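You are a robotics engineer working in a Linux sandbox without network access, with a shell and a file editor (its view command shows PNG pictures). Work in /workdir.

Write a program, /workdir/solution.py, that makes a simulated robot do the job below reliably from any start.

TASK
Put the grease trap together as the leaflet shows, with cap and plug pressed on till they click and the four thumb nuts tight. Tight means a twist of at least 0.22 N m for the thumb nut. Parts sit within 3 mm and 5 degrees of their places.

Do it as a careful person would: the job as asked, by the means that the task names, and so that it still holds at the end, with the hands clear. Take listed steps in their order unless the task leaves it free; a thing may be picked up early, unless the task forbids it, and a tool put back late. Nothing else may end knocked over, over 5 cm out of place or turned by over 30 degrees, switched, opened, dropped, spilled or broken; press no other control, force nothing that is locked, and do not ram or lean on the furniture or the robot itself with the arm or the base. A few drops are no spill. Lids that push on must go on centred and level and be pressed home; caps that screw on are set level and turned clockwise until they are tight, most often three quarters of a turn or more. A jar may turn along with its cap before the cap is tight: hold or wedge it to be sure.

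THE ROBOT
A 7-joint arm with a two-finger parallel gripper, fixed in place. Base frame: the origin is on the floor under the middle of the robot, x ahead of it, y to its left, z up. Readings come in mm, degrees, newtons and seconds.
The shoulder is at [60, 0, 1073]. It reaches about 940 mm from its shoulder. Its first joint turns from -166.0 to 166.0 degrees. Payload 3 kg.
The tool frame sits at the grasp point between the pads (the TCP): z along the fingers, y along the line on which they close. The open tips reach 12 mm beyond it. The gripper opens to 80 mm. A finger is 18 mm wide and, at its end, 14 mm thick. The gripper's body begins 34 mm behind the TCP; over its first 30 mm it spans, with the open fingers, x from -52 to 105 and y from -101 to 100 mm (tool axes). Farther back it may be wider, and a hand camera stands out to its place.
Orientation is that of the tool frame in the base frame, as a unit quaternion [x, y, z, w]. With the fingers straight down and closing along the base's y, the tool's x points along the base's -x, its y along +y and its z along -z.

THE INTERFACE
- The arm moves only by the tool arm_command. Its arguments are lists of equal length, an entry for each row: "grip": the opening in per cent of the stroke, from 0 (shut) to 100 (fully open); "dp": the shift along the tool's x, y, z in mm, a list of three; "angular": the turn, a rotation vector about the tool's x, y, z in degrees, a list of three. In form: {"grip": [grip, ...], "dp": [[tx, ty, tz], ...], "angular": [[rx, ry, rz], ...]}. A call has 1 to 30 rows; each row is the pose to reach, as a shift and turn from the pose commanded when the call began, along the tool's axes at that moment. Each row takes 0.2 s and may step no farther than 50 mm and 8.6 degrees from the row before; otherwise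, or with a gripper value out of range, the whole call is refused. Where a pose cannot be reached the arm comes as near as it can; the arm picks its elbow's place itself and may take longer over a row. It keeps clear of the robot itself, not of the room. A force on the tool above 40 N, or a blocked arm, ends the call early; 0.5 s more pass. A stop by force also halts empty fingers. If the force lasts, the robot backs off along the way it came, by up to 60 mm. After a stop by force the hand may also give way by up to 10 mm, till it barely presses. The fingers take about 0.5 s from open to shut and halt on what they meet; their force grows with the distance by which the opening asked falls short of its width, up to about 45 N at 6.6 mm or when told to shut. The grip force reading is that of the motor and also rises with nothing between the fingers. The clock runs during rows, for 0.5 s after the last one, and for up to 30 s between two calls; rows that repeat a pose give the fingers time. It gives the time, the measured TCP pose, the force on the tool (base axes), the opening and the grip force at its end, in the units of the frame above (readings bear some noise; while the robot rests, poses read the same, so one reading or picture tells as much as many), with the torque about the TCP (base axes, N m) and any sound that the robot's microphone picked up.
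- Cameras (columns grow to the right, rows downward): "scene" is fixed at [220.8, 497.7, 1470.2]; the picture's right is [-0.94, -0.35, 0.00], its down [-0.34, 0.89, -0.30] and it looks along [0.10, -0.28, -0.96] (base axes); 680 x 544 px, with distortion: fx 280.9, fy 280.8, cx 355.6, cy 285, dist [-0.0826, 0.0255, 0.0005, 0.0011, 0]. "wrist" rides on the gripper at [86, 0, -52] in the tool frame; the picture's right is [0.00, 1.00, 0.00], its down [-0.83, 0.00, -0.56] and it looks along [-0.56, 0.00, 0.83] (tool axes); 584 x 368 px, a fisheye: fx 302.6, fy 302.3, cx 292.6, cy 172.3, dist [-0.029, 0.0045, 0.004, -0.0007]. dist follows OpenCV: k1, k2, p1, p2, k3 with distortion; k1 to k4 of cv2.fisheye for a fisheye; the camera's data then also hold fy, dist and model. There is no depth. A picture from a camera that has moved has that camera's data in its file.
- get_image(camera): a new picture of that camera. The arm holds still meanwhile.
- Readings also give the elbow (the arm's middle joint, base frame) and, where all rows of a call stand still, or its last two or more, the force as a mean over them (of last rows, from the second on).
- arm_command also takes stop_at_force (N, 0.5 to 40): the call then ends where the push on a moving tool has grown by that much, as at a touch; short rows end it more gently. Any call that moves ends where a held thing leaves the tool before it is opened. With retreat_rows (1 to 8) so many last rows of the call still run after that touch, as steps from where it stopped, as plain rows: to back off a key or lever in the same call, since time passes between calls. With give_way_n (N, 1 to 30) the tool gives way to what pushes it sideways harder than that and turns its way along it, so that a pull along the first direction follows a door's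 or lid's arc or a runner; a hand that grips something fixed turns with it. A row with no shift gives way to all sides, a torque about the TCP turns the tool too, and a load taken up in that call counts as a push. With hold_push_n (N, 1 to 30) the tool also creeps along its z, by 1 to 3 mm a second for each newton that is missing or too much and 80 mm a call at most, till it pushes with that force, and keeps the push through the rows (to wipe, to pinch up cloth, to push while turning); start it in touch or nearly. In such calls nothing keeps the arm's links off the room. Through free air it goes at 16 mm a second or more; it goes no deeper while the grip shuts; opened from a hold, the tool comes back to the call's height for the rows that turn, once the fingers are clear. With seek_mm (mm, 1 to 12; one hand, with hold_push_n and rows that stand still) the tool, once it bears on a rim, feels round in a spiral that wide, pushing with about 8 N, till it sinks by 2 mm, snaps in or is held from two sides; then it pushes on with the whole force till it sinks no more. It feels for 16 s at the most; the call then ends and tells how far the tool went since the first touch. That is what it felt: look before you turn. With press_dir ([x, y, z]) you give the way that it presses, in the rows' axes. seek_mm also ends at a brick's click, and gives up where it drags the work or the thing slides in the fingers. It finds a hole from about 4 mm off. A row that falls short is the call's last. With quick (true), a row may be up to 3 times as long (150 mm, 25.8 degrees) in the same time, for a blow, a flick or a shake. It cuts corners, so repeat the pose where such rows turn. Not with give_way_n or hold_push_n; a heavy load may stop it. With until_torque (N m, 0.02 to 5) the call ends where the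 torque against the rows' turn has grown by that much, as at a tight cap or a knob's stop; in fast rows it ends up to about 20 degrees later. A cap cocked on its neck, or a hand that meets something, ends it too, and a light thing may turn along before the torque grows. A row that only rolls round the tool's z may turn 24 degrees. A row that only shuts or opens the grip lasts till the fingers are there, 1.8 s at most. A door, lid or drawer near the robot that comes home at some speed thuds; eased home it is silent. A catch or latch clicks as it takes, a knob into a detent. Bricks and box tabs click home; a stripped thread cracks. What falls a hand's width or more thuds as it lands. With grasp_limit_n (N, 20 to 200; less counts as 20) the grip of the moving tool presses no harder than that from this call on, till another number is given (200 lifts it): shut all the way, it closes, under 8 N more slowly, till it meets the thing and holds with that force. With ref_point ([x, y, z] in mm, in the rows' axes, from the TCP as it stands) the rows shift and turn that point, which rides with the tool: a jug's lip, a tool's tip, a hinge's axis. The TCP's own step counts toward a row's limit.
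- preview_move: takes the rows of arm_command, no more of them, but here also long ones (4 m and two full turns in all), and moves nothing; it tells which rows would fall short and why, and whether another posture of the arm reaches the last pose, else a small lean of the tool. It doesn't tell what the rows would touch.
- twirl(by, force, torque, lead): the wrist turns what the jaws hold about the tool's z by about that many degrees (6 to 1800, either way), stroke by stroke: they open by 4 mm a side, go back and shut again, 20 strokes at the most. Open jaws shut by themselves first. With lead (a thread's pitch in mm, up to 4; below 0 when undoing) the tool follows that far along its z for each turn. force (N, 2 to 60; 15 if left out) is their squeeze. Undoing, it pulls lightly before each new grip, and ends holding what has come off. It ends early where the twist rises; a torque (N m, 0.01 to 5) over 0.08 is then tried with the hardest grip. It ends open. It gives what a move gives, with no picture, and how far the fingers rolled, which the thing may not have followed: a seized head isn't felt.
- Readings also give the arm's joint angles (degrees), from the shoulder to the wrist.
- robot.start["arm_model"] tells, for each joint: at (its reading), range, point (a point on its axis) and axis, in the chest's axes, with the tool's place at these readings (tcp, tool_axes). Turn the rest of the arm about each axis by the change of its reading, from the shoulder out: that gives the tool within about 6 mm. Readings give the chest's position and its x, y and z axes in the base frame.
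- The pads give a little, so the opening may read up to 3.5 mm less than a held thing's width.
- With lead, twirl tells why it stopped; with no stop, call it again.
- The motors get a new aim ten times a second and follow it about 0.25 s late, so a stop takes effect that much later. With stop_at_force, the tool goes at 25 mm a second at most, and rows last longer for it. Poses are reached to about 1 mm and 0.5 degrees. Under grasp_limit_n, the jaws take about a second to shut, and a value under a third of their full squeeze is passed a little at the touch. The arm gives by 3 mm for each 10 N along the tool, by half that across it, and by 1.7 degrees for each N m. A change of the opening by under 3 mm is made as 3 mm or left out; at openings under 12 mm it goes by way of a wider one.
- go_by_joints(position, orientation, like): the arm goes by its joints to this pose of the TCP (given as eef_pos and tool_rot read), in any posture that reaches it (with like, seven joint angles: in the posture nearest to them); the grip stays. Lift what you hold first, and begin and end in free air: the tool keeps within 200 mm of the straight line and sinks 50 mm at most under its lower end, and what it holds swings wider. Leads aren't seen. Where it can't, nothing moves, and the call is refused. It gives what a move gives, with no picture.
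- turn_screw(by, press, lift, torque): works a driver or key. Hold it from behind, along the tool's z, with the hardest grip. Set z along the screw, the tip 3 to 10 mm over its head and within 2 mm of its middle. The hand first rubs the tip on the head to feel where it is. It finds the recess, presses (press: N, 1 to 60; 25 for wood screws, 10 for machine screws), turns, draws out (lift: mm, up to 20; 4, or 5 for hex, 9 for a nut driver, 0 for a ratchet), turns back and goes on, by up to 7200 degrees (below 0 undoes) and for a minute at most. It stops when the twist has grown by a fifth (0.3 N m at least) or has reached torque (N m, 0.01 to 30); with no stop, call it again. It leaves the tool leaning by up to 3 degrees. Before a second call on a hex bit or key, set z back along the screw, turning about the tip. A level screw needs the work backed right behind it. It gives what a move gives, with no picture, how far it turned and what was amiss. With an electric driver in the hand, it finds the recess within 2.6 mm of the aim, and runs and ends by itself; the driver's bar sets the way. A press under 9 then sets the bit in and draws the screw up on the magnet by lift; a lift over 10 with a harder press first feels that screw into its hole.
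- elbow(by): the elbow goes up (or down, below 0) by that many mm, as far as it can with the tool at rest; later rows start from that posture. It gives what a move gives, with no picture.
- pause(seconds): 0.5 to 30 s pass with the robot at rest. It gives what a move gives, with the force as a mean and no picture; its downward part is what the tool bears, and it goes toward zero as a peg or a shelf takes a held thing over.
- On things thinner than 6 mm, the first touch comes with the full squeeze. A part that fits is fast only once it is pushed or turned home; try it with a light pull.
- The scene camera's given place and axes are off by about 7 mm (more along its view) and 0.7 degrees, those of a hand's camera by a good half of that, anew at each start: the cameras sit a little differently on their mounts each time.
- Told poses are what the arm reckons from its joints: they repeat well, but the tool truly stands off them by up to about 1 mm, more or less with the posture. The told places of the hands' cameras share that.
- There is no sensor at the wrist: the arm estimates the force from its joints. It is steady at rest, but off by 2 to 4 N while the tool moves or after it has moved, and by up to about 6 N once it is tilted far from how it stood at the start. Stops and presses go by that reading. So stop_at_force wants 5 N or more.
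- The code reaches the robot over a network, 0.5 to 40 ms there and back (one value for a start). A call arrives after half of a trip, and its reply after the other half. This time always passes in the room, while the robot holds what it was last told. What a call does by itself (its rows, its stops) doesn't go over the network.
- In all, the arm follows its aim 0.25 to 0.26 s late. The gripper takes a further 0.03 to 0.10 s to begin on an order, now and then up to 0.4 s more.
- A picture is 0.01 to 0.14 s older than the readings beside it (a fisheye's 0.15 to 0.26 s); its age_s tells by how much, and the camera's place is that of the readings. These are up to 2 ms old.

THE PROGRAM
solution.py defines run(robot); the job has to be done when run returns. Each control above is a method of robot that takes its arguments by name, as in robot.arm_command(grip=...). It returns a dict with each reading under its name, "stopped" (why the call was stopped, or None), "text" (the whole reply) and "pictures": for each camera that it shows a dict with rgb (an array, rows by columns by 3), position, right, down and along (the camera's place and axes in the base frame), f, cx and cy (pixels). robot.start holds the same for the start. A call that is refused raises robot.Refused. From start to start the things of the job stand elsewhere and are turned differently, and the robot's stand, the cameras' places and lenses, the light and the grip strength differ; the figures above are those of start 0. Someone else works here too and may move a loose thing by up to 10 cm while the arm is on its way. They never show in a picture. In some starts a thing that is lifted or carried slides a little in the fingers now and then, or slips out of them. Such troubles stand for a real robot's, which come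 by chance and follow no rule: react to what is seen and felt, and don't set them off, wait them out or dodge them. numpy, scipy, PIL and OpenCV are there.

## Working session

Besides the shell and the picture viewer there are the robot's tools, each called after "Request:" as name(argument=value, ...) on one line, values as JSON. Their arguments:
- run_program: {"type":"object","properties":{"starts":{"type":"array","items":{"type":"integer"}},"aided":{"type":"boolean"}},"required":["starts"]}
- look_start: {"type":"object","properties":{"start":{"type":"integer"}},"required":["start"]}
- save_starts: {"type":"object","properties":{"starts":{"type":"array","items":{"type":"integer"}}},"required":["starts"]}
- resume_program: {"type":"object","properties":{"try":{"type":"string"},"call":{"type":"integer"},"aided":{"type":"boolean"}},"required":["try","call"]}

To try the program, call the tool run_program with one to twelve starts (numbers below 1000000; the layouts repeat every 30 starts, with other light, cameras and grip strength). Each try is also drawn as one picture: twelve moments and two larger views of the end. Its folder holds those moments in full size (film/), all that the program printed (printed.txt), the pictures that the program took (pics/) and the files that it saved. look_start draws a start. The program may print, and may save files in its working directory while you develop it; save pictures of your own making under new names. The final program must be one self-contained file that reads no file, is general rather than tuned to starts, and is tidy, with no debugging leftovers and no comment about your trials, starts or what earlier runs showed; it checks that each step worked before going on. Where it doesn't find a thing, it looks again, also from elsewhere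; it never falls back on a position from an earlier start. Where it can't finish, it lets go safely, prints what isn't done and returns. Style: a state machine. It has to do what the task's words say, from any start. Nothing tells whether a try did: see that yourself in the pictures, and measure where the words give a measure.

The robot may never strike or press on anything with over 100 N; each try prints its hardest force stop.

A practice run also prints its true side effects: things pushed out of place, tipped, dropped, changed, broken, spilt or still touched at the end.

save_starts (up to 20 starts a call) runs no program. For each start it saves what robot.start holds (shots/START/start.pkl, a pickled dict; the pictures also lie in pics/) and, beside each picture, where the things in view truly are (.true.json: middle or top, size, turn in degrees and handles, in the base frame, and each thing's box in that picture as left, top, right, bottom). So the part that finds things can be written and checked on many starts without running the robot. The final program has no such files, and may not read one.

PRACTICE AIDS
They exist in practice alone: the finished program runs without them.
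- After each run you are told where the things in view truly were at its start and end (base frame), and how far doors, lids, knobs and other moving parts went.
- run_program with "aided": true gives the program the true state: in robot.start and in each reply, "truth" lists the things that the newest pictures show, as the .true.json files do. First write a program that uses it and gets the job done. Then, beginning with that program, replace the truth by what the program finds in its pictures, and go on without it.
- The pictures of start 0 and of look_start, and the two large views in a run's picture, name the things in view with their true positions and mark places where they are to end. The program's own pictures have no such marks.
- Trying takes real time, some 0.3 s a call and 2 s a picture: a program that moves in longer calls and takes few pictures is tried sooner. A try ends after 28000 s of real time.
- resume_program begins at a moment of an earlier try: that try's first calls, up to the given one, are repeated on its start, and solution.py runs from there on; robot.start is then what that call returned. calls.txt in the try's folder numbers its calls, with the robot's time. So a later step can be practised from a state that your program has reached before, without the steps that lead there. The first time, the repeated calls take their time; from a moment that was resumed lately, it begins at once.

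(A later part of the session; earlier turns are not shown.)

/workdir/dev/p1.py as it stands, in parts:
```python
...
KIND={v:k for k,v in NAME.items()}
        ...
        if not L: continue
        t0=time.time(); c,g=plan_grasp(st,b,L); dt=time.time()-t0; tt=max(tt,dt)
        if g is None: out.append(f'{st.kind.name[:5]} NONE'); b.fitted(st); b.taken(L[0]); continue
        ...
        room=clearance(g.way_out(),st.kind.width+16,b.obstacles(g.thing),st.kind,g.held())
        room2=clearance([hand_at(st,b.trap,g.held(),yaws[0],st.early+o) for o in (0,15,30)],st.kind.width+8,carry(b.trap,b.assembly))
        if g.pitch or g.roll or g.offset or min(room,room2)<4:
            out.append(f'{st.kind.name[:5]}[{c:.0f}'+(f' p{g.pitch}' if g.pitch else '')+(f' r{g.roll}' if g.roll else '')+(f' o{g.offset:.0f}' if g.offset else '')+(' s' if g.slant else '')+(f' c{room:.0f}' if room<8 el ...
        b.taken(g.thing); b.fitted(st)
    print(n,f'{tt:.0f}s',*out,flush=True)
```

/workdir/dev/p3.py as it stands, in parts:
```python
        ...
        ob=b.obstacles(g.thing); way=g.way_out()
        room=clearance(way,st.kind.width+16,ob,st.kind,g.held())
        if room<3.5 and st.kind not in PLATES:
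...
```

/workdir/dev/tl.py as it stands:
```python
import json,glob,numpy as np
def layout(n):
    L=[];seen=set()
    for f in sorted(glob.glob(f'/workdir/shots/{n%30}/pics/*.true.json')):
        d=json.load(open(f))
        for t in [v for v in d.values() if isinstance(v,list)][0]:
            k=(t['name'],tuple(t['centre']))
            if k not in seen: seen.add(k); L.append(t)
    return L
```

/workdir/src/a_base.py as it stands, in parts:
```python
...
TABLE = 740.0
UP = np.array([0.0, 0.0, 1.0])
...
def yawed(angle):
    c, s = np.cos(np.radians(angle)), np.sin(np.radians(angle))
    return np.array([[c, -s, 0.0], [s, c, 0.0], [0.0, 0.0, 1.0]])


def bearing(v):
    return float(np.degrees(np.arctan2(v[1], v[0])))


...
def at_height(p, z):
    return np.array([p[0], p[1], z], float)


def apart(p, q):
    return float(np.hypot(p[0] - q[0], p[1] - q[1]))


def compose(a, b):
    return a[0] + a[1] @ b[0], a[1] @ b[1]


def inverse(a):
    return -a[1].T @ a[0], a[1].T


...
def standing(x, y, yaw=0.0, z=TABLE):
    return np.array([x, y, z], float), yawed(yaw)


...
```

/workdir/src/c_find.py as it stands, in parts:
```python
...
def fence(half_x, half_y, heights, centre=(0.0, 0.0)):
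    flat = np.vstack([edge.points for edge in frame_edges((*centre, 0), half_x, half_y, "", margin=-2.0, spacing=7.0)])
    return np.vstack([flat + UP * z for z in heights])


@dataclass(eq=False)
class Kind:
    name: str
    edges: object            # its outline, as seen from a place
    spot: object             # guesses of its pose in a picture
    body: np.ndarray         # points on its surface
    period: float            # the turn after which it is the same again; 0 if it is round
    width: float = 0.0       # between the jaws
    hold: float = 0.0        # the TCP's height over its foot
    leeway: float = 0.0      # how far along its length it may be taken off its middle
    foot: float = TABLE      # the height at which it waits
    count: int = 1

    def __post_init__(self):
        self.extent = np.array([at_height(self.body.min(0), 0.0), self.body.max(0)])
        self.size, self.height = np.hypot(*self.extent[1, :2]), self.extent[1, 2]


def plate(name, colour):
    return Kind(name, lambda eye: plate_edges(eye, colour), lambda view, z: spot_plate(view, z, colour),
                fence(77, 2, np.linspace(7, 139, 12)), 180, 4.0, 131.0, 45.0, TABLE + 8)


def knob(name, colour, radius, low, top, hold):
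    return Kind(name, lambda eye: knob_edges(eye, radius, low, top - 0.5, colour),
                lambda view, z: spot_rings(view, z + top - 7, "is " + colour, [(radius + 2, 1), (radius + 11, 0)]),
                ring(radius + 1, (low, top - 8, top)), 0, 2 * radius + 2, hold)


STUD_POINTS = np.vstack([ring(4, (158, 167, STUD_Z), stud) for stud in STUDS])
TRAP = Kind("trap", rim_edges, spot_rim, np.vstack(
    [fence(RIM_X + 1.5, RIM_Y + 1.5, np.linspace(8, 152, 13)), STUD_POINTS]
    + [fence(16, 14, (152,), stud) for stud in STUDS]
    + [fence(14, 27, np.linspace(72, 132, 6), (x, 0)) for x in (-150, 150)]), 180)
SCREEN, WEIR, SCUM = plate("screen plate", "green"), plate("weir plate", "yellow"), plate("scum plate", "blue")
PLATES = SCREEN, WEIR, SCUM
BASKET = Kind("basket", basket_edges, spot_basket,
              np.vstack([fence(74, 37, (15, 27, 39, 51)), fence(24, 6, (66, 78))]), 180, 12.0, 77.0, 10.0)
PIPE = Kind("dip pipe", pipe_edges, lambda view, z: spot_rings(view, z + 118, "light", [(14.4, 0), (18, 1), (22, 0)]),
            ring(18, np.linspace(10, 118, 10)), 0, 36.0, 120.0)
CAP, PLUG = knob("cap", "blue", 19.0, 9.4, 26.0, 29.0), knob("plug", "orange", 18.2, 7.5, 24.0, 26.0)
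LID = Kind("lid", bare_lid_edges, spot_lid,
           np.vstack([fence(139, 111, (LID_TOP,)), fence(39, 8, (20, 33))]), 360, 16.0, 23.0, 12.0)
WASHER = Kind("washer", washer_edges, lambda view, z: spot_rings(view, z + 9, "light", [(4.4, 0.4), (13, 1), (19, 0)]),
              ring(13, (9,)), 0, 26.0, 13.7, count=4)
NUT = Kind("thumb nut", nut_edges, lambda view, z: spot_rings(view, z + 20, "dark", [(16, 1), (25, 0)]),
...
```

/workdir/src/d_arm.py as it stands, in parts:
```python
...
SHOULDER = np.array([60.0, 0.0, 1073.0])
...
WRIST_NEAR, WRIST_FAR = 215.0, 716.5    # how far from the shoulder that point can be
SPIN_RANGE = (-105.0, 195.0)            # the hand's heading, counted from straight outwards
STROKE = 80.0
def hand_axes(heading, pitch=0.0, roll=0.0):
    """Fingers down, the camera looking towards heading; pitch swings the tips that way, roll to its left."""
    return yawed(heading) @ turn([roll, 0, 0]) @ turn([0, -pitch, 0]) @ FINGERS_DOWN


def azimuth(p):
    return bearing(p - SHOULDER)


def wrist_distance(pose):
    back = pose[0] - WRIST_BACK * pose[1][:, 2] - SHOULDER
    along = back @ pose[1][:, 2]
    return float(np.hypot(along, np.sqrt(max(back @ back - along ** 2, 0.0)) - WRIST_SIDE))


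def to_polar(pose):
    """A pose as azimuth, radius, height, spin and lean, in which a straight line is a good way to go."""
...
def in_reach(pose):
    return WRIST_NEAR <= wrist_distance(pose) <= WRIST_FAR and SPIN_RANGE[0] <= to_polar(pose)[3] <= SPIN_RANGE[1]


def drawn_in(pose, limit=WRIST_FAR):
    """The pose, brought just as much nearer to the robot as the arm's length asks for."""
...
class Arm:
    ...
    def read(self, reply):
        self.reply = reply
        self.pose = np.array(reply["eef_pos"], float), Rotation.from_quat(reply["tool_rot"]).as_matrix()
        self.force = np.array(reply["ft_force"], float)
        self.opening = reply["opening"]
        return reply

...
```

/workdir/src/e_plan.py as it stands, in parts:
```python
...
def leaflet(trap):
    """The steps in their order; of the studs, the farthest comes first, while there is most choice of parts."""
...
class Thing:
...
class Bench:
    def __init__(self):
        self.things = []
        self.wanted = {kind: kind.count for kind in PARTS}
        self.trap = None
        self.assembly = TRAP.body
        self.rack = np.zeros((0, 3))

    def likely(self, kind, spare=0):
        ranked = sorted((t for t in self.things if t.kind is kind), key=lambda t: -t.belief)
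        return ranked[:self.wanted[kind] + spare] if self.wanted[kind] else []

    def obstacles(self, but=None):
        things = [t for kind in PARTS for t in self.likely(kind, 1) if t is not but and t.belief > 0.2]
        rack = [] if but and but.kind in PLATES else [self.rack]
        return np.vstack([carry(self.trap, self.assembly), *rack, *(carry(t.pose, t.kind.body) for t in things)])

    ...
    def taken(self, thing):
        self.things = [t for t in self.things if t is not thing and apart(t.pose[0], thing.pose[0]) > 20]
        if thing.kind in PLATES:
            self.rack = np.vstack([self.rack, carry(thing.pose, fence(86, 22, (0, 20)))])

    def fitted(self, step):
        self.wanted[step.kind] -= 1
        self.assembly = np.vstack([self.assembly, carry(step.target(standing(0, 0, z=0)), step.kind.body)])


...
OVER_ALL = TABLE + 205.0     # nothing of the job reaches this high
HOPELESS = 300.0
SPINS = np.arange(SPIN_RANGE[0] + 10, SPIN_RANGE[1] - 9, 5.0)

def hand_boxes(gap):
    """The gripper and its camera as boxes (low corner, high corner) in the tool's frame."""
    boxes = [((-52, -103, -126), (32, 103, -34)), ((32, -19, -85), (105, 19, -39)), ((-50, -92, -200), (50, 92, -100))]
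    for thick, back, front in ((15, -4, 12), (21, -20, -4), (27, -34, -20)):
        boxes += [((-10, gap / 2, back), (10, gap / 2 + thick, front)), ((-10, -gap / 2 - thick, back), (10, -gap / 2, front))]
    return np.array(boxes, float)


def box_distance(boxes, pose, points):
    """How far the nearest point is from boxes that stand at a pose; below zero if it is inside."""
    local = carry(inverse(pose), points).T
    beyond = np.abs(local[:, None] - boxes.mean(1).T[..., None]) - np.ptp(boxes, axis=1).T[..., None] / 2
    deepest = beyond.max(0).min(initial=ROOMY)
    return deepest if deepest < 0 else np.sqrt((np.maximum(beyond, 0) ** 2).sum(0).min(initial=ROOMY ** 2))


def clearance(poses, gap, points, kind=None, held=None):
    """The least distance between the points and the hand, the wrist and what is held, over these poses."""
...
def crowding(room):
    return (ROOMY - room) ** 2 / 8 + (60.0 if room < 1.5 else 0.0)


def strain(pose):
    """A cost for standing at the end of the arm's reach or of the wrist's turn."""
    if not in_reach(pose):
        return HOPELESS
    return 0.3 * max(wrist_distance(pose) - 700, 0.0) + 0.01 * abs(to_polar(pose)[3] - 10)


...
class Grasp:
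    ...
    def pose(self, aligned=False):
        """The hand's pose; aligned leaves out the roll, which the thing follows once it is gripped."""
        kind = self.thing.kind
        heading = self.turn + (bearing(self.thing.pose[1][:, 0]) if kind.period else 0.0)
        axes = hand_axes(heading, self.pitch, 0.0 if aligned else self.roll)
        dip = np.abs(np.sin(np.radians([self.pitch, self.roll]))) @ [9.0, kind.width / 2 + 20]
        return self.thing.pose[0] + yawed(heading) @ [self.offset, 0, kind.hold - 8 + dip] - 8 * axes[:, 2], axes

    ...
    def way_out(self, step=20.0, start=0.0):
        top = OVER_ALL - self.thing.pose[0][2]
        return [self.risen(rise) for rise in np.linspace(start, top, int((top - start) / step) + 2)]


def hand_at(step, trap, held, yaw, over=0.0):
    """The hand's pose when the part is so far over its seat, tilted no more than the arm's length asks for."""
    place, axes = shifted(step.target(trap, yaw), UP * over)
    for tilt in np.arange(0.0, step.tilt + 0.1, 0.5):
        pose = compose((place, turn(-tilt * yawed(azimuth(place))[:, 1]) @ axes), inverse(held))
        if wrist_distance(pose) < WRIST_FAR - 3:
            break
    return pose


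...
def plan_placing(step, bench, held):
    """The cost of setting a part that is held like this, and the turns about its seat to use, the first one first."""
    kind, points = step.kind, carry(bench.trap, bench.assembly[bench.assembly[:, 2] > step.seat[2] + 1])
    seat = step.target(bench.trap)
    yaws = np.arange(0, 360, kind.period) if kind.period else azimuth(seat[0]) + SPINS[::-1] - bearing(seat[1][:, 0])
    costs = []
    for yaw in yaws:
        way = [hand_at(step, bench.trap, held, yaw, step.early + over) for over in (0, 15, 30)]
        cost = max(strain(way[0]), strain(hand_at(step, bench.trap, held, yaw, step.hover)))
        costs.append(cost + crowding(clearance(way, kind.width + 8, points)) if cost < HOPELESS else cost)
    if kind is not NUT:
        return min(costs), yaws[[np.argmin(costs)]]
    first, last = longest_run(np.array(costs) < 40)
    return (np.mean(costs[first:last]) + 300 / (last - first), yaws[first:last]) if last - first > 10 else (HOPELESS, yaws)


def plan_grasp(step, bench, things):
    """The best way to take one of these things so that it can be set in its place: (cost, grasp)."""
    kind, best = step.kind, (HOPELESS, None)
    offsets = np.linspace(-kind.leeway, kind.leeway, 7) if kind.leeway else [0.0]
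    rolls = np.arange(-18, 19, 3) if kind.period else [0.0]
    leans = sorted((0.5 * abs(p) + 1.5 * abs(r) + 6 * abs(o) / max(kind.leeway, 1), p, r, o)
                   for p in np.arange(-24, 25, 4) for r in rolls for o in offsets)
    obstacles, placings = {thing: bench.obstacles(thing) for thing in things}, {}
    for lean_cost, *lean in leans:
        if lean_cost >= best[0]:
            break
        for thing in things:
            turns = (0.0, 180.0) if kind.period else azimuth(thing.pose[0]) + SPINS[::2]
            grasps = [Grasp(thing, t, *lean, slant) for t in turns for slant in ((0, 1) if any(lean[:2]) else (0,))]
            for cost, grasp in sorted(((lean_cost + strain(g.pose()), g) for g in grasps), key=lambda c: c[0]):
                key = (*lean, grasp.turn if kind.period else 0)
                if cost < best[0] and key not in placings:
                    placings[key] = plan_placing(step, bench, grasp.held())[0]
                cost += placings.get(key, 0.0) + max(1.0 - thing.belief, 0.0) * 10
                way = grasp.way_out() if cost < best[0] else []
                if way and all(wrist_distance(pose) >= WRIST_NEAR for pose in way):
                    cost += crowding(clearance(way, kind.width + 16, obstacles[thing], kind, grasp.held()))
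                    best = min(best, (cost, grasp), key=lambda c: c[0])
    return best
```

View /workdir/tmp/a.png

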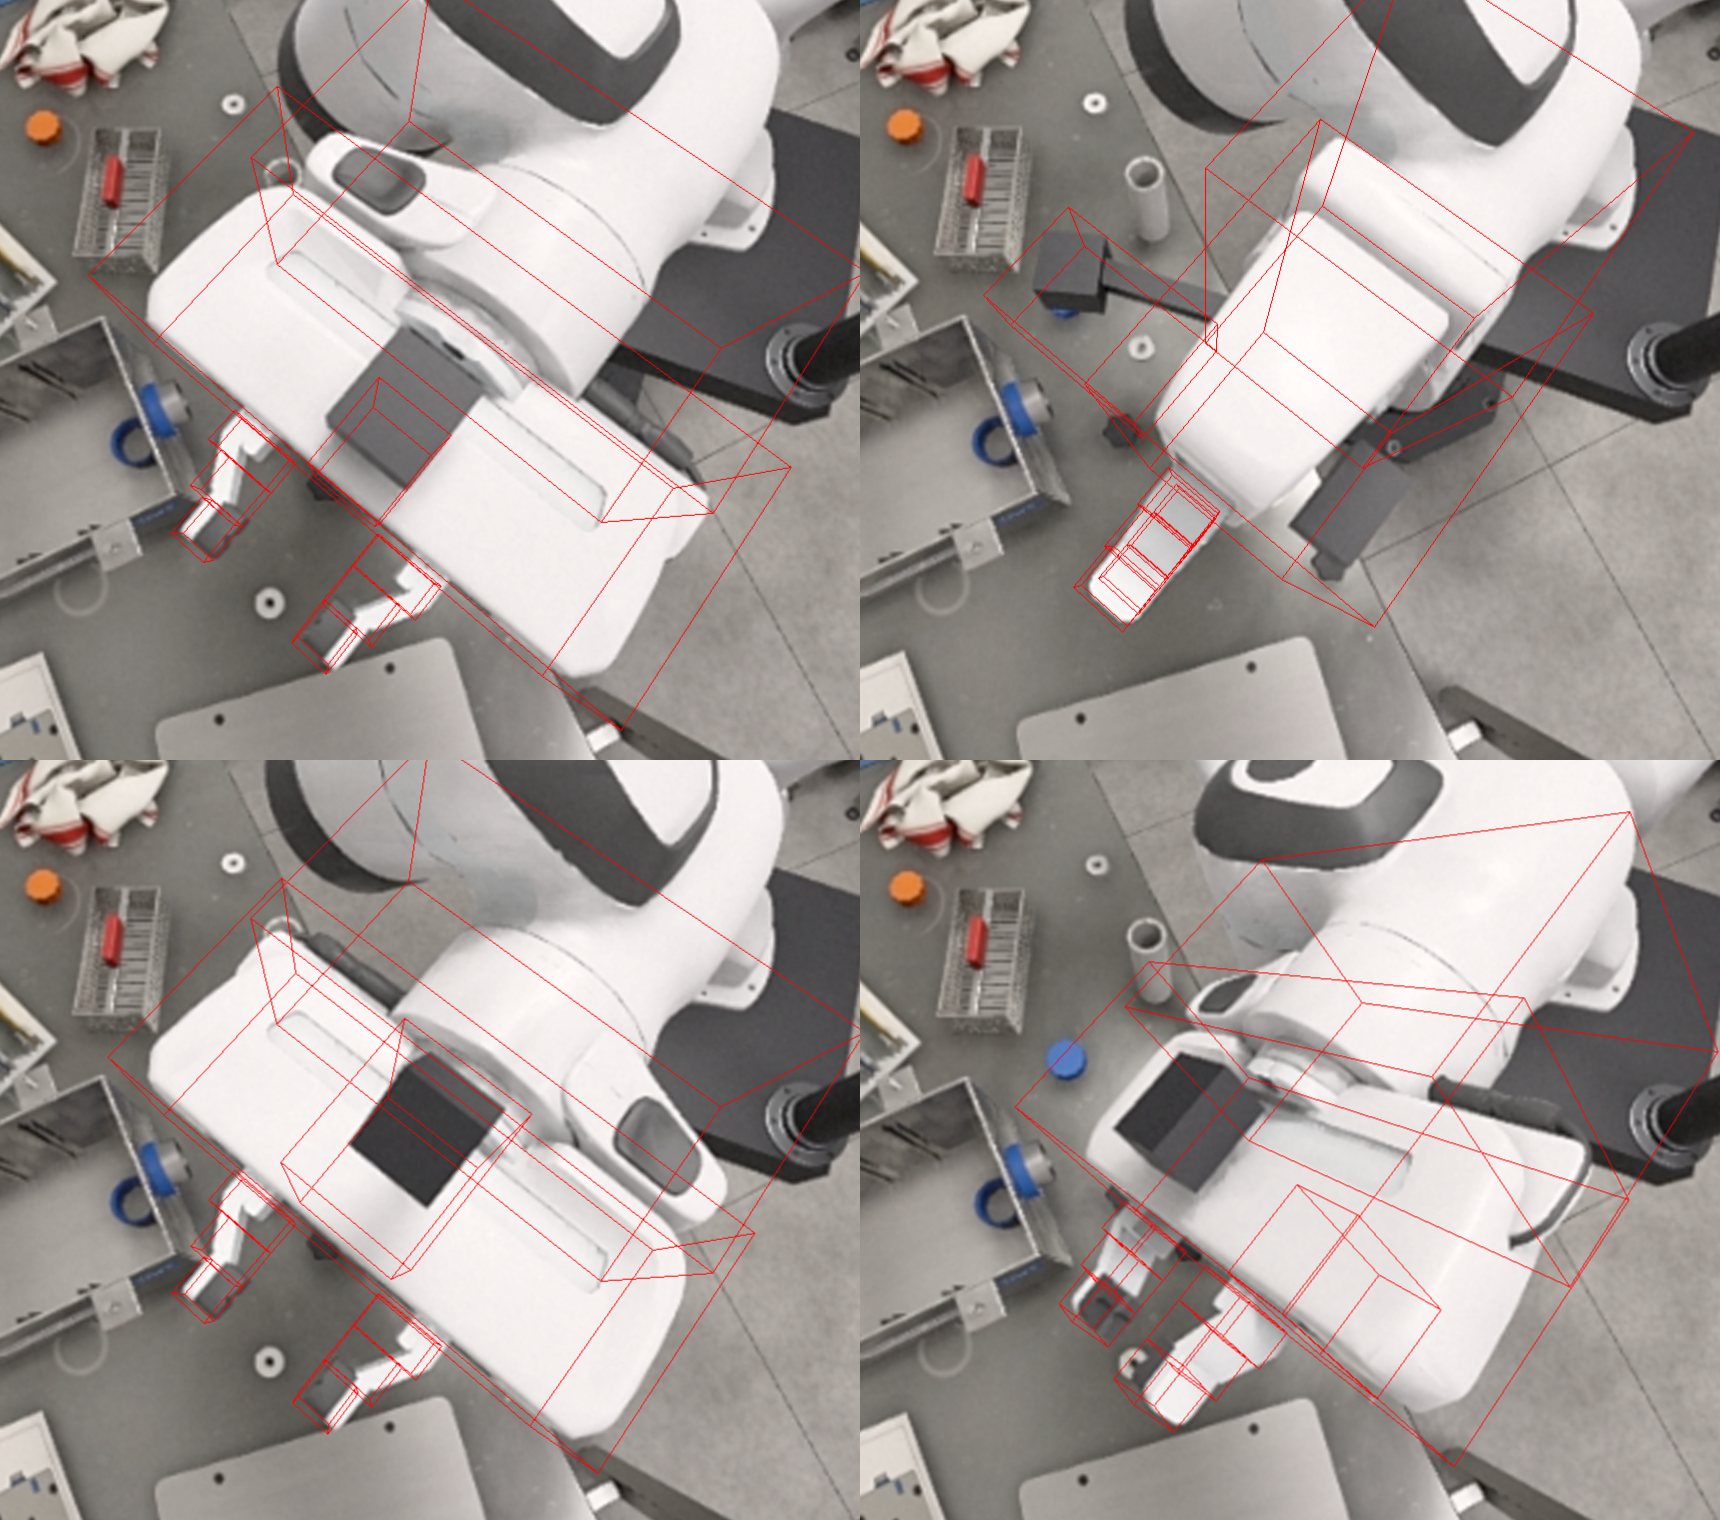

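```bash
cd /workdir; python3 - <<'EOF'
s=open('src/e_plan.py').read()
s=s.replace('''    boxes = [((-52, -103, -126), (32, 103, -34)), ((32, -19, -85), (105, 19, -39)), ((-50, -92, -200), (50, 92, -100))]
''','''    boxes = [((-26, -103, -126), (26, 103, -34)), ((-52, -19, -98), (105, 19, -39)), ((-33, -35, -110), (33, 35, -45)),
             ((-45, -45, -200), (45, 45, -105)), ((-26, -92, -150), (26, 0, -126))]
''')
s=s.replace("SPINS = np.arange(SPIN_RANGE[0] + 10, SPIN_RANGE[1] - 9, 5.0)","SPINS = np.arange(-95.0, 190.0, 5.0)\nJAW_PLAY = 12.0             # how much wider than a part the jaws open for it")
s=s.replace("kind.width + 16","kind.width + JAW_PLAY").replace("kind.width + 8,","kind.width + JAW_PLAY,")
s=s.replace("for p in np.arange(-24, 25, 4)","for p in np.arange(-36, 25, 4)")
s=s.replace("+ SPINS[::2]","+ np.arange(-100, 201, 10)")
s=s.replace('''    return 0.3 * max(wrist_distance(pose) - 700, 0.0) + 0.01 * abs(to_polar(pose)[3] - 10)''','''    spin = to_polar(pose)[3]
    return 0.3 * max(wrist_distance(pose) - 700, 0.0) + 0.01 * abs(spin - 10) + 0.5 * max(abs(spin - 45) - 145, 0.0)''')
open('src/e_plan.py','w').write(s)
s=open('src/d_arm.py').read()
s=s.replace("SPIN_RANGE = (-105.0, 195.0)","SPIN_RANGE = (-113.0, 203.0)")
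open('src/d_arm.py','w').write(s)
EOF
sed -i 's/st.kind.width+16/st.kind.width+12/g; s/st.kind.width+8,carry(b.trap,b.assembly))/st.kind.width+12,carry(b.trap,b.assembly[b.assembly[:,2]>st.seat[2]+1]))/' dev/p1.py dev/p3.py
(python3 dev/p1.py 0 1 2 3 4 5 6 7 8 9 10 11 12 13 14 > tmp/p1a.txt &  python3 dev/p1.py 15 16 17 18 19 20 21 22 23 24 25 26 27 28 29 > tmp/p1b.txt; wait); cat tmp/p1a.txt tmp/p1b.txt | sed 's/scum \[4 p-4\] //; s/baske\[[234] p-4\] //; s/dip p\[[45] p-*4\] *//'; python3 dev/p3.py 4 22
```

```text
0 2s baske[8 p-4] plug[4 p8] washe[4 p8] washe[2 p4] thumb[16 p8 run140] thumb[14 p16 s run280]
1 2s scree[18 p12 o-30 c8] scum [6 p-4] dip p[4 p-4 C8] lid[9 p12] washe[6 p12 s] washe[3 p4 s] thumb[20 p16 run130] thumb[11 p8 s run280] thumb[12 p12 s run280]
2 3s scree[17 r-3 o-15 c6] baske[5 p-4] lid[22 p24 o-8] washe[12 p-20 s] washe[4 p8] washe[6 p12 s] washe[6 p12 s] thumb[28 p24 run100] thumb[18 p12 run140]
3 3s baske[7 p-4] plug[2 p4] washe[2 p4] washe[10 p20 s]
4 5s scree[7 o-15 c8] lid[5 p8] washe[7 p12 s] washe[3 p4 s] washe[15 p12 s c4] thumb[22 p16 run110] thumb[12 p8 s run220] thumb[150 p24 c-11 run280]
5 2s scree[25 p8 r3 o-45 c6] weir [6 p4 c7] scum [10 p-12 o15] thumb[8 p4 s run280] thumb[8 p4 s run280]
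6 2s washe[7 p12 s] thumb[10 p8 s run280] thumb[10 p8 s run280]
7 2s scree[15 r3 c6] plug[6 p12 s] washe[6 p12 s] thumb[8 p4 s run280]
8 1s washe[5 p8 s]
9 3s thumb[8 p4 s run280] thumb[11 p8 run280]
10 4s scree[36 p-20 r-6 o30 c5] weir [12 p4 o-45 c8] scum [20 p-24] baske[5 p-4] washe[4 p8] washe[4 p8] washe[17 p12 s c3] thumb[18 p12 run130] thumb[17 p8 run130] thumb[10 p4 s run280]
11 1s scree[11 r-3 c7] washe[4 p8 s] thumb[8 p4 s run280]
12 1s scree[46 p-20 r-12 o30 c5] weir [12 p4 o-30 c7] scum [20 p-16 r-3 o15] 
13 2s cap[3 p-4] lid[15 r-6] washe[2 p4 s] thumb[12 p12 s run280]
14 1s washe[2 p4] thumb[8 p4 s run280]
15 2s scree[14 p4 o-45 c7] scum [5 o30] washe[7 p12] washe[4 p8] washe[7 p12 s] thumb[22 p16 run110] thumb[17 p8 run130]
16 2s scree[25 p-8 r-6 c5] washe[5 p8 s] washe[7 p12 s] thumb[12 p12 s run280]
17 2s washe[6 p12 s] thumb[10 p8 s run280]
18 3s scree[38 p16 r9 o-30 c5] scum [14 r-3 o30] lid[3 p4] washe[2 p4] washe[6 p12 s] washe[8 p8 s c8] thumb[11 p8 s run280] thumb[11 p8 s run280]
19 2s baske[14 p-8 o10 c8] lid[16 p-24] plug[15 p24] washe[2 p4] washe[5 p8 s] thumb[13 p4 s run170] thumb[8 p4 s run280]
20 3s scree[28 r-9 o-15 c4] scum [8 o30] lid[11 p20] washe[6 p12] washe[4 p8] washe[9 p8 s c6] thumb[21 p12 s run110] thumb[16 p8 run140]
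21 1s washe[4 p8 s]
22 1s washe[2 p4] washe[5 p8 s] washe[104 p20 c-4] thumb[10 p8 s run280]
23 4s scum [3 p-4] plug[11 p8 s c5] washe[16 p24 s c7] thumb[8 p-4 s run280] thumb[8 p4 s run280] thumb[11 p8 s run280]
24 1s plug[2 p4 s] thumb[8 p4 s run280]
25 1s scree[15 p12 o-30 c7] scum [7 o30] plug[4 p8] washe[6 p12] washe[2 p4] thumb[21 p16 run120]
26 2s washe[6 p12 s] washe[8 p16] thumb[11 p8 s run280]
27 2s scree[14 o-30 c6] lid[18 p20] washe[3 p4] washe[3 p4 s] washe[7 p12 s] thumb[15 p8 s run160]
28 2s scree[29 p-8 r-9 c5] scum [8 p-4] lid[28 r-15] washe[4 p8] washe[4 p4 s] thumb[18 p12 run140] thumb[11 p4 c7 run280] thumb[10 p8 s run280]
29 1s thumb[11 p8 s run280]
4 thumb nut room -11.4 r=861 in trap [-245.37   43.13    0.  ] pitch 24 spin 0 slant 0 boxes [-13.   8.   8.  -8.  -7.  12.  12.  12.  12.  12.  12.]
22 washer room -4.0 r=847 in trap [178.9 188.8   0. ] pitch 20 spin 10 slant 0 boxes [-4.  6. 12.  7. 12. 12. 12. 12. 12. 12. 12.]
```

```bash
cd /workdir; cat > dev/p4.py <<'EOF'
exec(open('dev/p1.py').read().split('for n in')[0])
for n,K in ((4,NUT),(22,WASHER)):
    b=Bench()
    for t in layout(n):
        k=KIND[t['name']]; p=standing(*t['centre'][:2],t['yaw']+(90 if k is BASKET else 0),k.foot)
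        if k is TRAP: b.trap=p
        else: b.things.append(Thing(k,p,1.5))
    th=max(b.likely(K),key=lambda t:apart(t.pose[0],SHOULDER))
    for st in leaflet(b.trap)[:8]: b.taken(b.likely(st.kind)[0]); b.fitted(st)
    ob=b.obstacles(th); az=azimuth(th.pose[0])
    for roll in (0,-6,6,-12,12,-18,18):
        res=[]
        for pitch in range(-48,29,4):
            for spin in range(-110,201,5):
                g=Grasp(th,az+spin,pitch,roll)
                if in_reach(g.pose()):
                    c0=clearance([g.pose()],K.width+12,ob)
                    if c0>-3: res.append((round(c0,1),pitch,spin,round(wrist_distance(g.pose())),*[round(clearance(Grasp(th,az+spin,pitch,roll,0,s).way_out(),K.width+12,ob)) for s in (0,1)]))
        print(n,roll,sorted(res,key=lambda r:-max(r[-2:]))[:4],'|',sorted(res,key=lambda r:(-r[0],abs(r[1])))[:2])
EOF
python3 dev/p4.py | sed 's/np.float64//g'
```

```text
4 0 [] | []
4 -6 [] | []
4 6 [] | []
4 -12 [((4.8), -44, 115, 716, -5, 5), ((3.4), 20, 5, 716, 2, 3), ((2.1), -48, 120, 709, -8, 2), ((0.9), -40, 115, 716, -7, 1)] | [((4.8), -44, 115, 716, -5, 5), ((3.4), 20, 5, 716, 2, 3)]
4 12 [((4.5), -20, 190, 714, 5, 5), ((3.5), -20, 195, 712, 4, 4), ((3.4), -20, 185, 716, 3, 3), ((1.0), -20, 200, 711, 1, 1)] | [((4.5), -20, 190, 714, 5, 5), ((3.5), -20, 195, 712, 4, 4)]
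4 -18 [(12.0, -48, 110, 716, 4, 12), (12.0, -48, 115, 707, -3, 12), (12.0, -44, 110, 714, 2, 12), ((11.9), -40, 110, 712, 0, 12)] | [(12.0, -44, 110, 714, 2, 12), (12.0, -48, 110, 716, 4, 12)]
4 18 [(12.0, -16, 200, 715, 12, 12), ((11.4), -20, 190, 712, 11, 11), ((9.9), -20, 195, 709, 10, 10), ((8.1), -20, 185, 716, 8, 8)] | [(12.0, -16, 200, 715, 12, 12), ((11.4), -20, 190, 712, 11, 11)]
22 0 [((0.3), 20, 5, 708, 0, -9), ((-1.0), 28, 45, 713, -9, -1), ((0.3), -20, 185, 708, -3, -9), ((5.9), 20, 10, 708, -4, -12)] | [((5.9), 20, 10, 708, -4, -12), ((4.7), 24, 10, 700, -9, -14)]
22 -6 [((3.4), 28, 60, 715, -8, 3), ((1.3), -16, 175, 716, 1, 1), ((-0.2), -20, 175, 706, -2, 0), ((0.2), -20, 180, 707, 0, 0)] | [((3.4), 28, 60, 715, -8, 3), ((1.4), 16, 20, 714, -10, -14)]
22 6 [((8.1), 20, 0, 707, 4, 0), (12.0, 20, 5, 709, 2, -4), ((1.3), 16, -5, 716, 1, 1), ((-0.2), 20, -5, 706, -2, 0)] | [(12.0, 20, 5, 709, 2, -4), (12.0, 24, 5, 700, -3, -14)]
22 -12 [(12.0, -16, 175, 715, 11, 12), ((11.9), -12, 150, 716, 12, 7), ((9.6), -12, 145, 715, 10, 4), ((7.9), -16, 170, 712, 7, 8)] | [(12.0, -16, 175, 715, 11, 12), ((11.9), -12, 150, 716, 12, 7)]
22 12 [(12.0, 16, -5, 715, 11, 12), ((11.4), -44, -110, 714, 10, 11), ((10.1), -40, -110, 713, 7, 10), ((10.5), 20, 0, 707, 10, 3)] | [(12.0, 16, -5, 715, 11, 12), (12.0, 20, -5, 705, 7, 6)]
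22 -18 [(12.0, -16, 165, 707, 12, 12), (12.0, -16, 170, 710, 12, 12), (12.0, -16, 175, 714, 12, 12), (12.0, -12, 150, 708, 12, 12)] | [(12.0, 8, 90, 712, 10, 12), (12.0, -12, 150, 708, 12, 12)]
22 18 [(12.0, -32, -105, 705, 12, 12), (12.0, -24, -100, 709, 12, 12), (12.0, -16, -95, 711, 12, 12), (12.0, -12, -95, 710, 11, 12)] | [(12.0, -8, -90, 712, 10, 12), (12.0, -12, -95, 710, 11, 12)]
```

```bash
cd /workdir; python3 - <<'EOF'
s=open('src/e_plan.py').read()
a=s.index('@dataclass\nclass Grasp'); b=s.index('def hand_at')
s=s[:a]+'''@dataclass
class Grasp:
    thing: Thing
    turn: float              # the hand's heading, counted from the thing's x if it has one
    pitch: float = 0.0
    roll: float = 0.0
    offset: float = 0.0
    slant: float = 0.0       # 0 if the way in and out is upright, 1 if it runs along the fingers
    swerve: float = 0.0      # how much that way leads to the hand's left

    @property
    def askew(self):
        """A round part doesn't follow a rolled hand for sure, so it has to be set down and taken again."""
        return self.roll != 0 and not self.thing.kind.period

    def height(self):
        kind, lean = self.thing.kind, np.radians([self.pitch, self.roll])
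        dip = 12 * np.cos(lean).prod() + np.abs(np.sin(lean)) @ [9.0, (kind.width + JAW_PLAY) / 2 + 15]
        return max(kind.hold, kind.floor + dip)

    def pose(self, aligned=False):
        """The hand's pose; aligned leaves out the roll, which the thing follows once it is gripped."""
        heading = self.turn + (bearing(self.thing.pose[1][:, 0]) if self.thing.kind.period else 0.0)
        return (self.thing.pose[0] + yawed(heading) @ [self.offset, 0.0, self.height()],
                hand_axes(heading, self.pitch, 0.0 if aligned else self.roll))

    def held(self):
        """The thing's pose in the tool's frame; a round one counts as turned like the hand."""
        place, axes = self.thing.pose
        return compose(inverse(self.pose(aligned=True)), (place, axes if self.thing.kind.period else yawed(self.turn)))

    def way_out(self, low=0.0, high=None):
        """The hand's poses from one height over the grasp to another, by default till all is cleared."""
        place, axes = self.pose()
        high = OVER_ALL - self.thing.pose[0][2] if high is None else high
        drift = self.slant * (axes[:, 2] / axes[2, 2] - UP) + self.swerve * at_height(axes[:, 1], 0.0)
        return [drawn_in((place + UP * rise + drift * max(rise - 10, 0.0), axes))
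                for rise in np.linspace(low, high, int((high - low) / 18) + 2)]

    def room(self, way, points):
        return clearance(way, self.thing.kind.width + JAW_PLAY, points, self.thing.kind, self.held())


'''+s[b:]
a=s.index('def plan_grasp')
s=s[:a]+'''def best_grasp(bench, things, leans, further_cost):
    """The cheapest of the grasps with these leans, (cost, pitch, roll, offset), and a clear way; or None."""
    least, best = HOPELESS, None
    obstacles = {thing: bench.obstacles(thing) for thing in things}
    for lean_cost, *lean in sorted(leans):
        for thing in things if lean_cost < least else []:
            turns = (0.0, 180.0) if thing.kind.period else azimuth(thing.pose[0]) + np.arange(-100, 201, 10)
            for cost, turn_ in sorted((lean_cost + strain(Grasp(thing, t, *lean).pose()), t) for t in turns):
                grasp = Grasp(thing, turn_, *lean)
                if cost >= least:
                    break
                cost += further_cost(grasp) + 10 * max(1.0 - thing.belief, 0.0)
                bound = cost + crowding(grasp.room([grasp.pose()], obstacles[thing]))
                for slant, swerve in [(s, w) for w in (0, 0.3, -0.3) for s in ((0, 1) if any(lean[:2]) else (0,))]:
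                    grasp = Grasp(thing, turn_, *lean, slant, swerve)
                    way = grasp.way_out() if bound < least - 0.5 else []
                    if way and all(wrist_distance(pose) >= WRIST_NEAR for pose in way):
                        total = cost + crowding(grasp.room(way, obstacles[thing])) + 10 * abs(swerve)
                        least, best = (total, grasp) if total < least else (least, best)
    return best


def plan_grasp(step, bench, things):
    """The best way to take one of these things so that it can be set in its place."""
    kind, known = step.kind, {}

    def placing_cost(grasp):
        key = grasp.pitch, grasp.roll, grasp.offset, grasp.turn if kind.period else 0
        if key not in known:
            own_room = box_distance(hand_boxes(0)[:2], inverse(grasp.held()), kind.body)
            overlap = kind.height + 12 - grasp.height() - kind.width / 2 * abs(np.sin(np.radians(grasp.roll)))
            known[key] = crowding(own_room) + (HOPELESS if grasp.roll and overlap < 5 else
                                               30.0 if grasp.askew else plan_placing(step, bench, grasp.held())[0])
        return known[key]

    offsets = np.linspace(-kind.leeway, kind.leeway, 7) if kind.leeway else [0.0]
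    leans = [(0.5 * abs(p) + 1.5 * abs(r) + 6 * abs(o) / max(kind.leeway, 1), p, r, o)
             for p in range(-28, 25, 4) for r in range(-18, 19, 3) for o in offsets]
    return best_grasp(bench, things, leans, placing_cost)


def plan_set_down(bench, grasp):
    """Where to put down what is held: a round part on the roomiest place that has come free, others where they were."""
    if grasp.thing.kind.period:
        return grasp
    places = [Thing(grasp.thing.kind, standing(*place[:2]), 1.0) for place in bench.vacant]

    def narrowness(other):
        return max(crowding(np.hypot(*(bench.obstacles() - other.thing.pose[0]).T[:2]).min() / 10), strain(
            (other.pose()[0], hand_axes(azimuth(other.thing.pose[0])))) / 10)

    return best_grasp(bench, places, [(0.0, grasp.pitch, 0.0, 0.0)], narrowness) or grasp
'''
s=s.replace('''        self.rack = np.zeros((0, 3))
''','''        self.rack = np.zeros((0, 3))
        self.vacant = []
''').replace('''fence(86, 22, (0, 20)))])
''','''fence(86, 22, (0, 20)))])
        else:
            self.vacant.append(thing.pose[0])
''')
open('src/e_plan.py','w').write(s)
s=open('src/c_find.py').read()
s=s.replace('''    leeway: float = 0.0 ''','''    floor: float = 2.0       # the height over its foot that the finger tips must stay above
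    leeway: float = 0.0 ''')
s=s.replace("180, 4.0, 131.0, 45.0, TABLE + 8)","180, 4.0, 131.0, leeway=45.0, foot=TABLE + 8)")
s=s.replace("180, 12.0, 77.0, 10.0)","180, 12.0, 77.0, 56.0, 10.0)").replace("360, 16.0, 23.0, 12.0)","360, 16.0, 23.0, 7.0, 12.0)")
s=s.replace("0, 2 * radius + 2, hold)","0, 2 * radius + 2, hold, low + 2)").replace("0, 26.0, 13.7, count=4)","0, 26.0, 13.7, 1.7, count=4)")
open('src/c_find.py','w').write(s)
s=open('dev/p1.py').read()
s=s.replace("c,g=plan_grasp(st,b,L)","g=plan_grasp(st,b,L); c=0").replace("[{c:.0f}'+","['+").replace("(' s' if g.slant else '')","(' s' if g.slant else '')+(' w' if g.swerve else '')")
s=s.replace("        b.taken(g.thing); b.fitted(st)","        b.taken(g.thing)\n        if g.askew: d=plan_set_down(b,g); out.append(f'aside{d.thing.pose[0]}')\n        b.fitted(st)")
open('dev/p1.py','w').write(s)
EOF
(python3 dev/p1.py 0 1 2 3 4 5 6 7 8 9 10 11 12 13 14 > tmp/p1a.txt &  python3 dev/p1.py 15 16 17 18 19 20 21 22 23 24 25 26 27 28 29 > tmp/p1b.txt; wait); cat tmp/p1a.txt tmp/p1b.txt | sed 's/scum \[ p-4\] //; s/baske\[ p-4\] //; s/dip p\[ p-*4\] *//; s/ run280//g; s/\[ /[/g'
```

```text
0 7s plug[p4] washe[p8] washe[p4] thumb[p8 run140] thumb[p16]
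1 16s scree[r-3 o-45 c7] lid[p12] washe[p12] washe[p4 s] thumb[p12 run110] thumb[p8 s] thumb[p12 s]
2 18s scree[r-3 o-15 c6] lid[p24 o-12] washe[p-20 s] washe[p8] washe[p12 s] washe[p12 s] thumb[p20 s run80] thumb[p12 run140]
3 3s plug[p4] washe[p4] washe[p20 c8]
4 9s scree[o-15 c8] lid[p4] washe[p12 s] washe[p4 s] washe[p16 s c6] thumb[p16 run110] thumb[p8 s run225] thumb[p-20 r15 c3] aside[495. 370. 740.]
5 3s scree[p-16 r-3 o30 c7] weir [o-15 c7] scum [p-12 o15] thumb[p4 s] thumb[p4 s]
6 4s washe[p12 s c7] thumb[p8 s] thumb[p8 s]
7 2s scree[r-3 c6] plug[p12 s] washe[p12 s] thumb[p4 s]
8 2s washe[p12 s]
9 4s thumb[p4 s] thumb[p8]
10 10s scree[p16 r6 o-45 c5 C4] weir [p4 o-45 c8] scum [p-20 o15 C7] washe[p8 s] washe[p8] washe[p12 s c4] thumb[p12 run130] thumb[p8 run130] thumb[p8 s]
11 1s scree[r-3 c7] washe[p8 s] thumb[p4 s]
12 2s scree[p-8 r-15 o45 c2] weir [o-30 c7] scum [p-16 r-6] baske[p-4]
13 3s cap[p-4] lid[p-4 r-6] washe[p4 s] thumb[p12 s]
14 2s washe[p4 s] thumb[p4 s]
15 14s scree[p4 o-45 c7] scum [p-8] washe[p12] washe[p8] washe[p16 s] thumb[p16 run110] thumb[p8 run130]
16 3s scree[p-4 r-6 o15 c5] washe[p12 s] washe[p16 s] thumb[p12 s]
17 2s washe[p12 s] thumb[p8 s]
18 5s scree[p-4 r-12 o45 c4] scum [r-3 o30] lid[p4] washe[p4] washe[p8 s] washe[p12 s] thumb[p8 s] thumb[p8 s c8]
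19 7s baske[p-8 o10 c7] lid[p-20] plug[p24] washe[p4] washe[p12 s] thumb[p4 s run170]
20 10s scree[r-9 o-15 c5] scum [o30] lid[p16] washe[p12] washe[p8] washe[p8 s c7] thumb[p16 run120] thumb[p8 s run140]
21 2s washe[p8 s]
22 3s washe[p4] washe[p8 s] washe[p20 w c-2] thumb[p8 s]
23 6s plug[p8 s c3] washe[p24 s c4] thumb[p-4 s] thumb[p4 s] thumb[p8 s c8]
24 2s plug[p4 s] thumb[p4 s]
25 10s scree[p8 o-45 c7] scum [p-8] plug[p8] washe[p12] washe[p4] thumb[p16 s run110]
26 3s washe[p12 s] washe[p16] thumb[p12 s]
27 7s scree[o-30 c6] lid[p20] washe[p4] washe[p4 s] washe[p16 s] thumb[p8 s run160]
28 10s scree[p-4 r-9 o15 c6] lid[r-15] washe[p8] washe[p8 s] thumb[p8 run120] thumb[p8 s]
29 3s thumb[p8 s c8]
```

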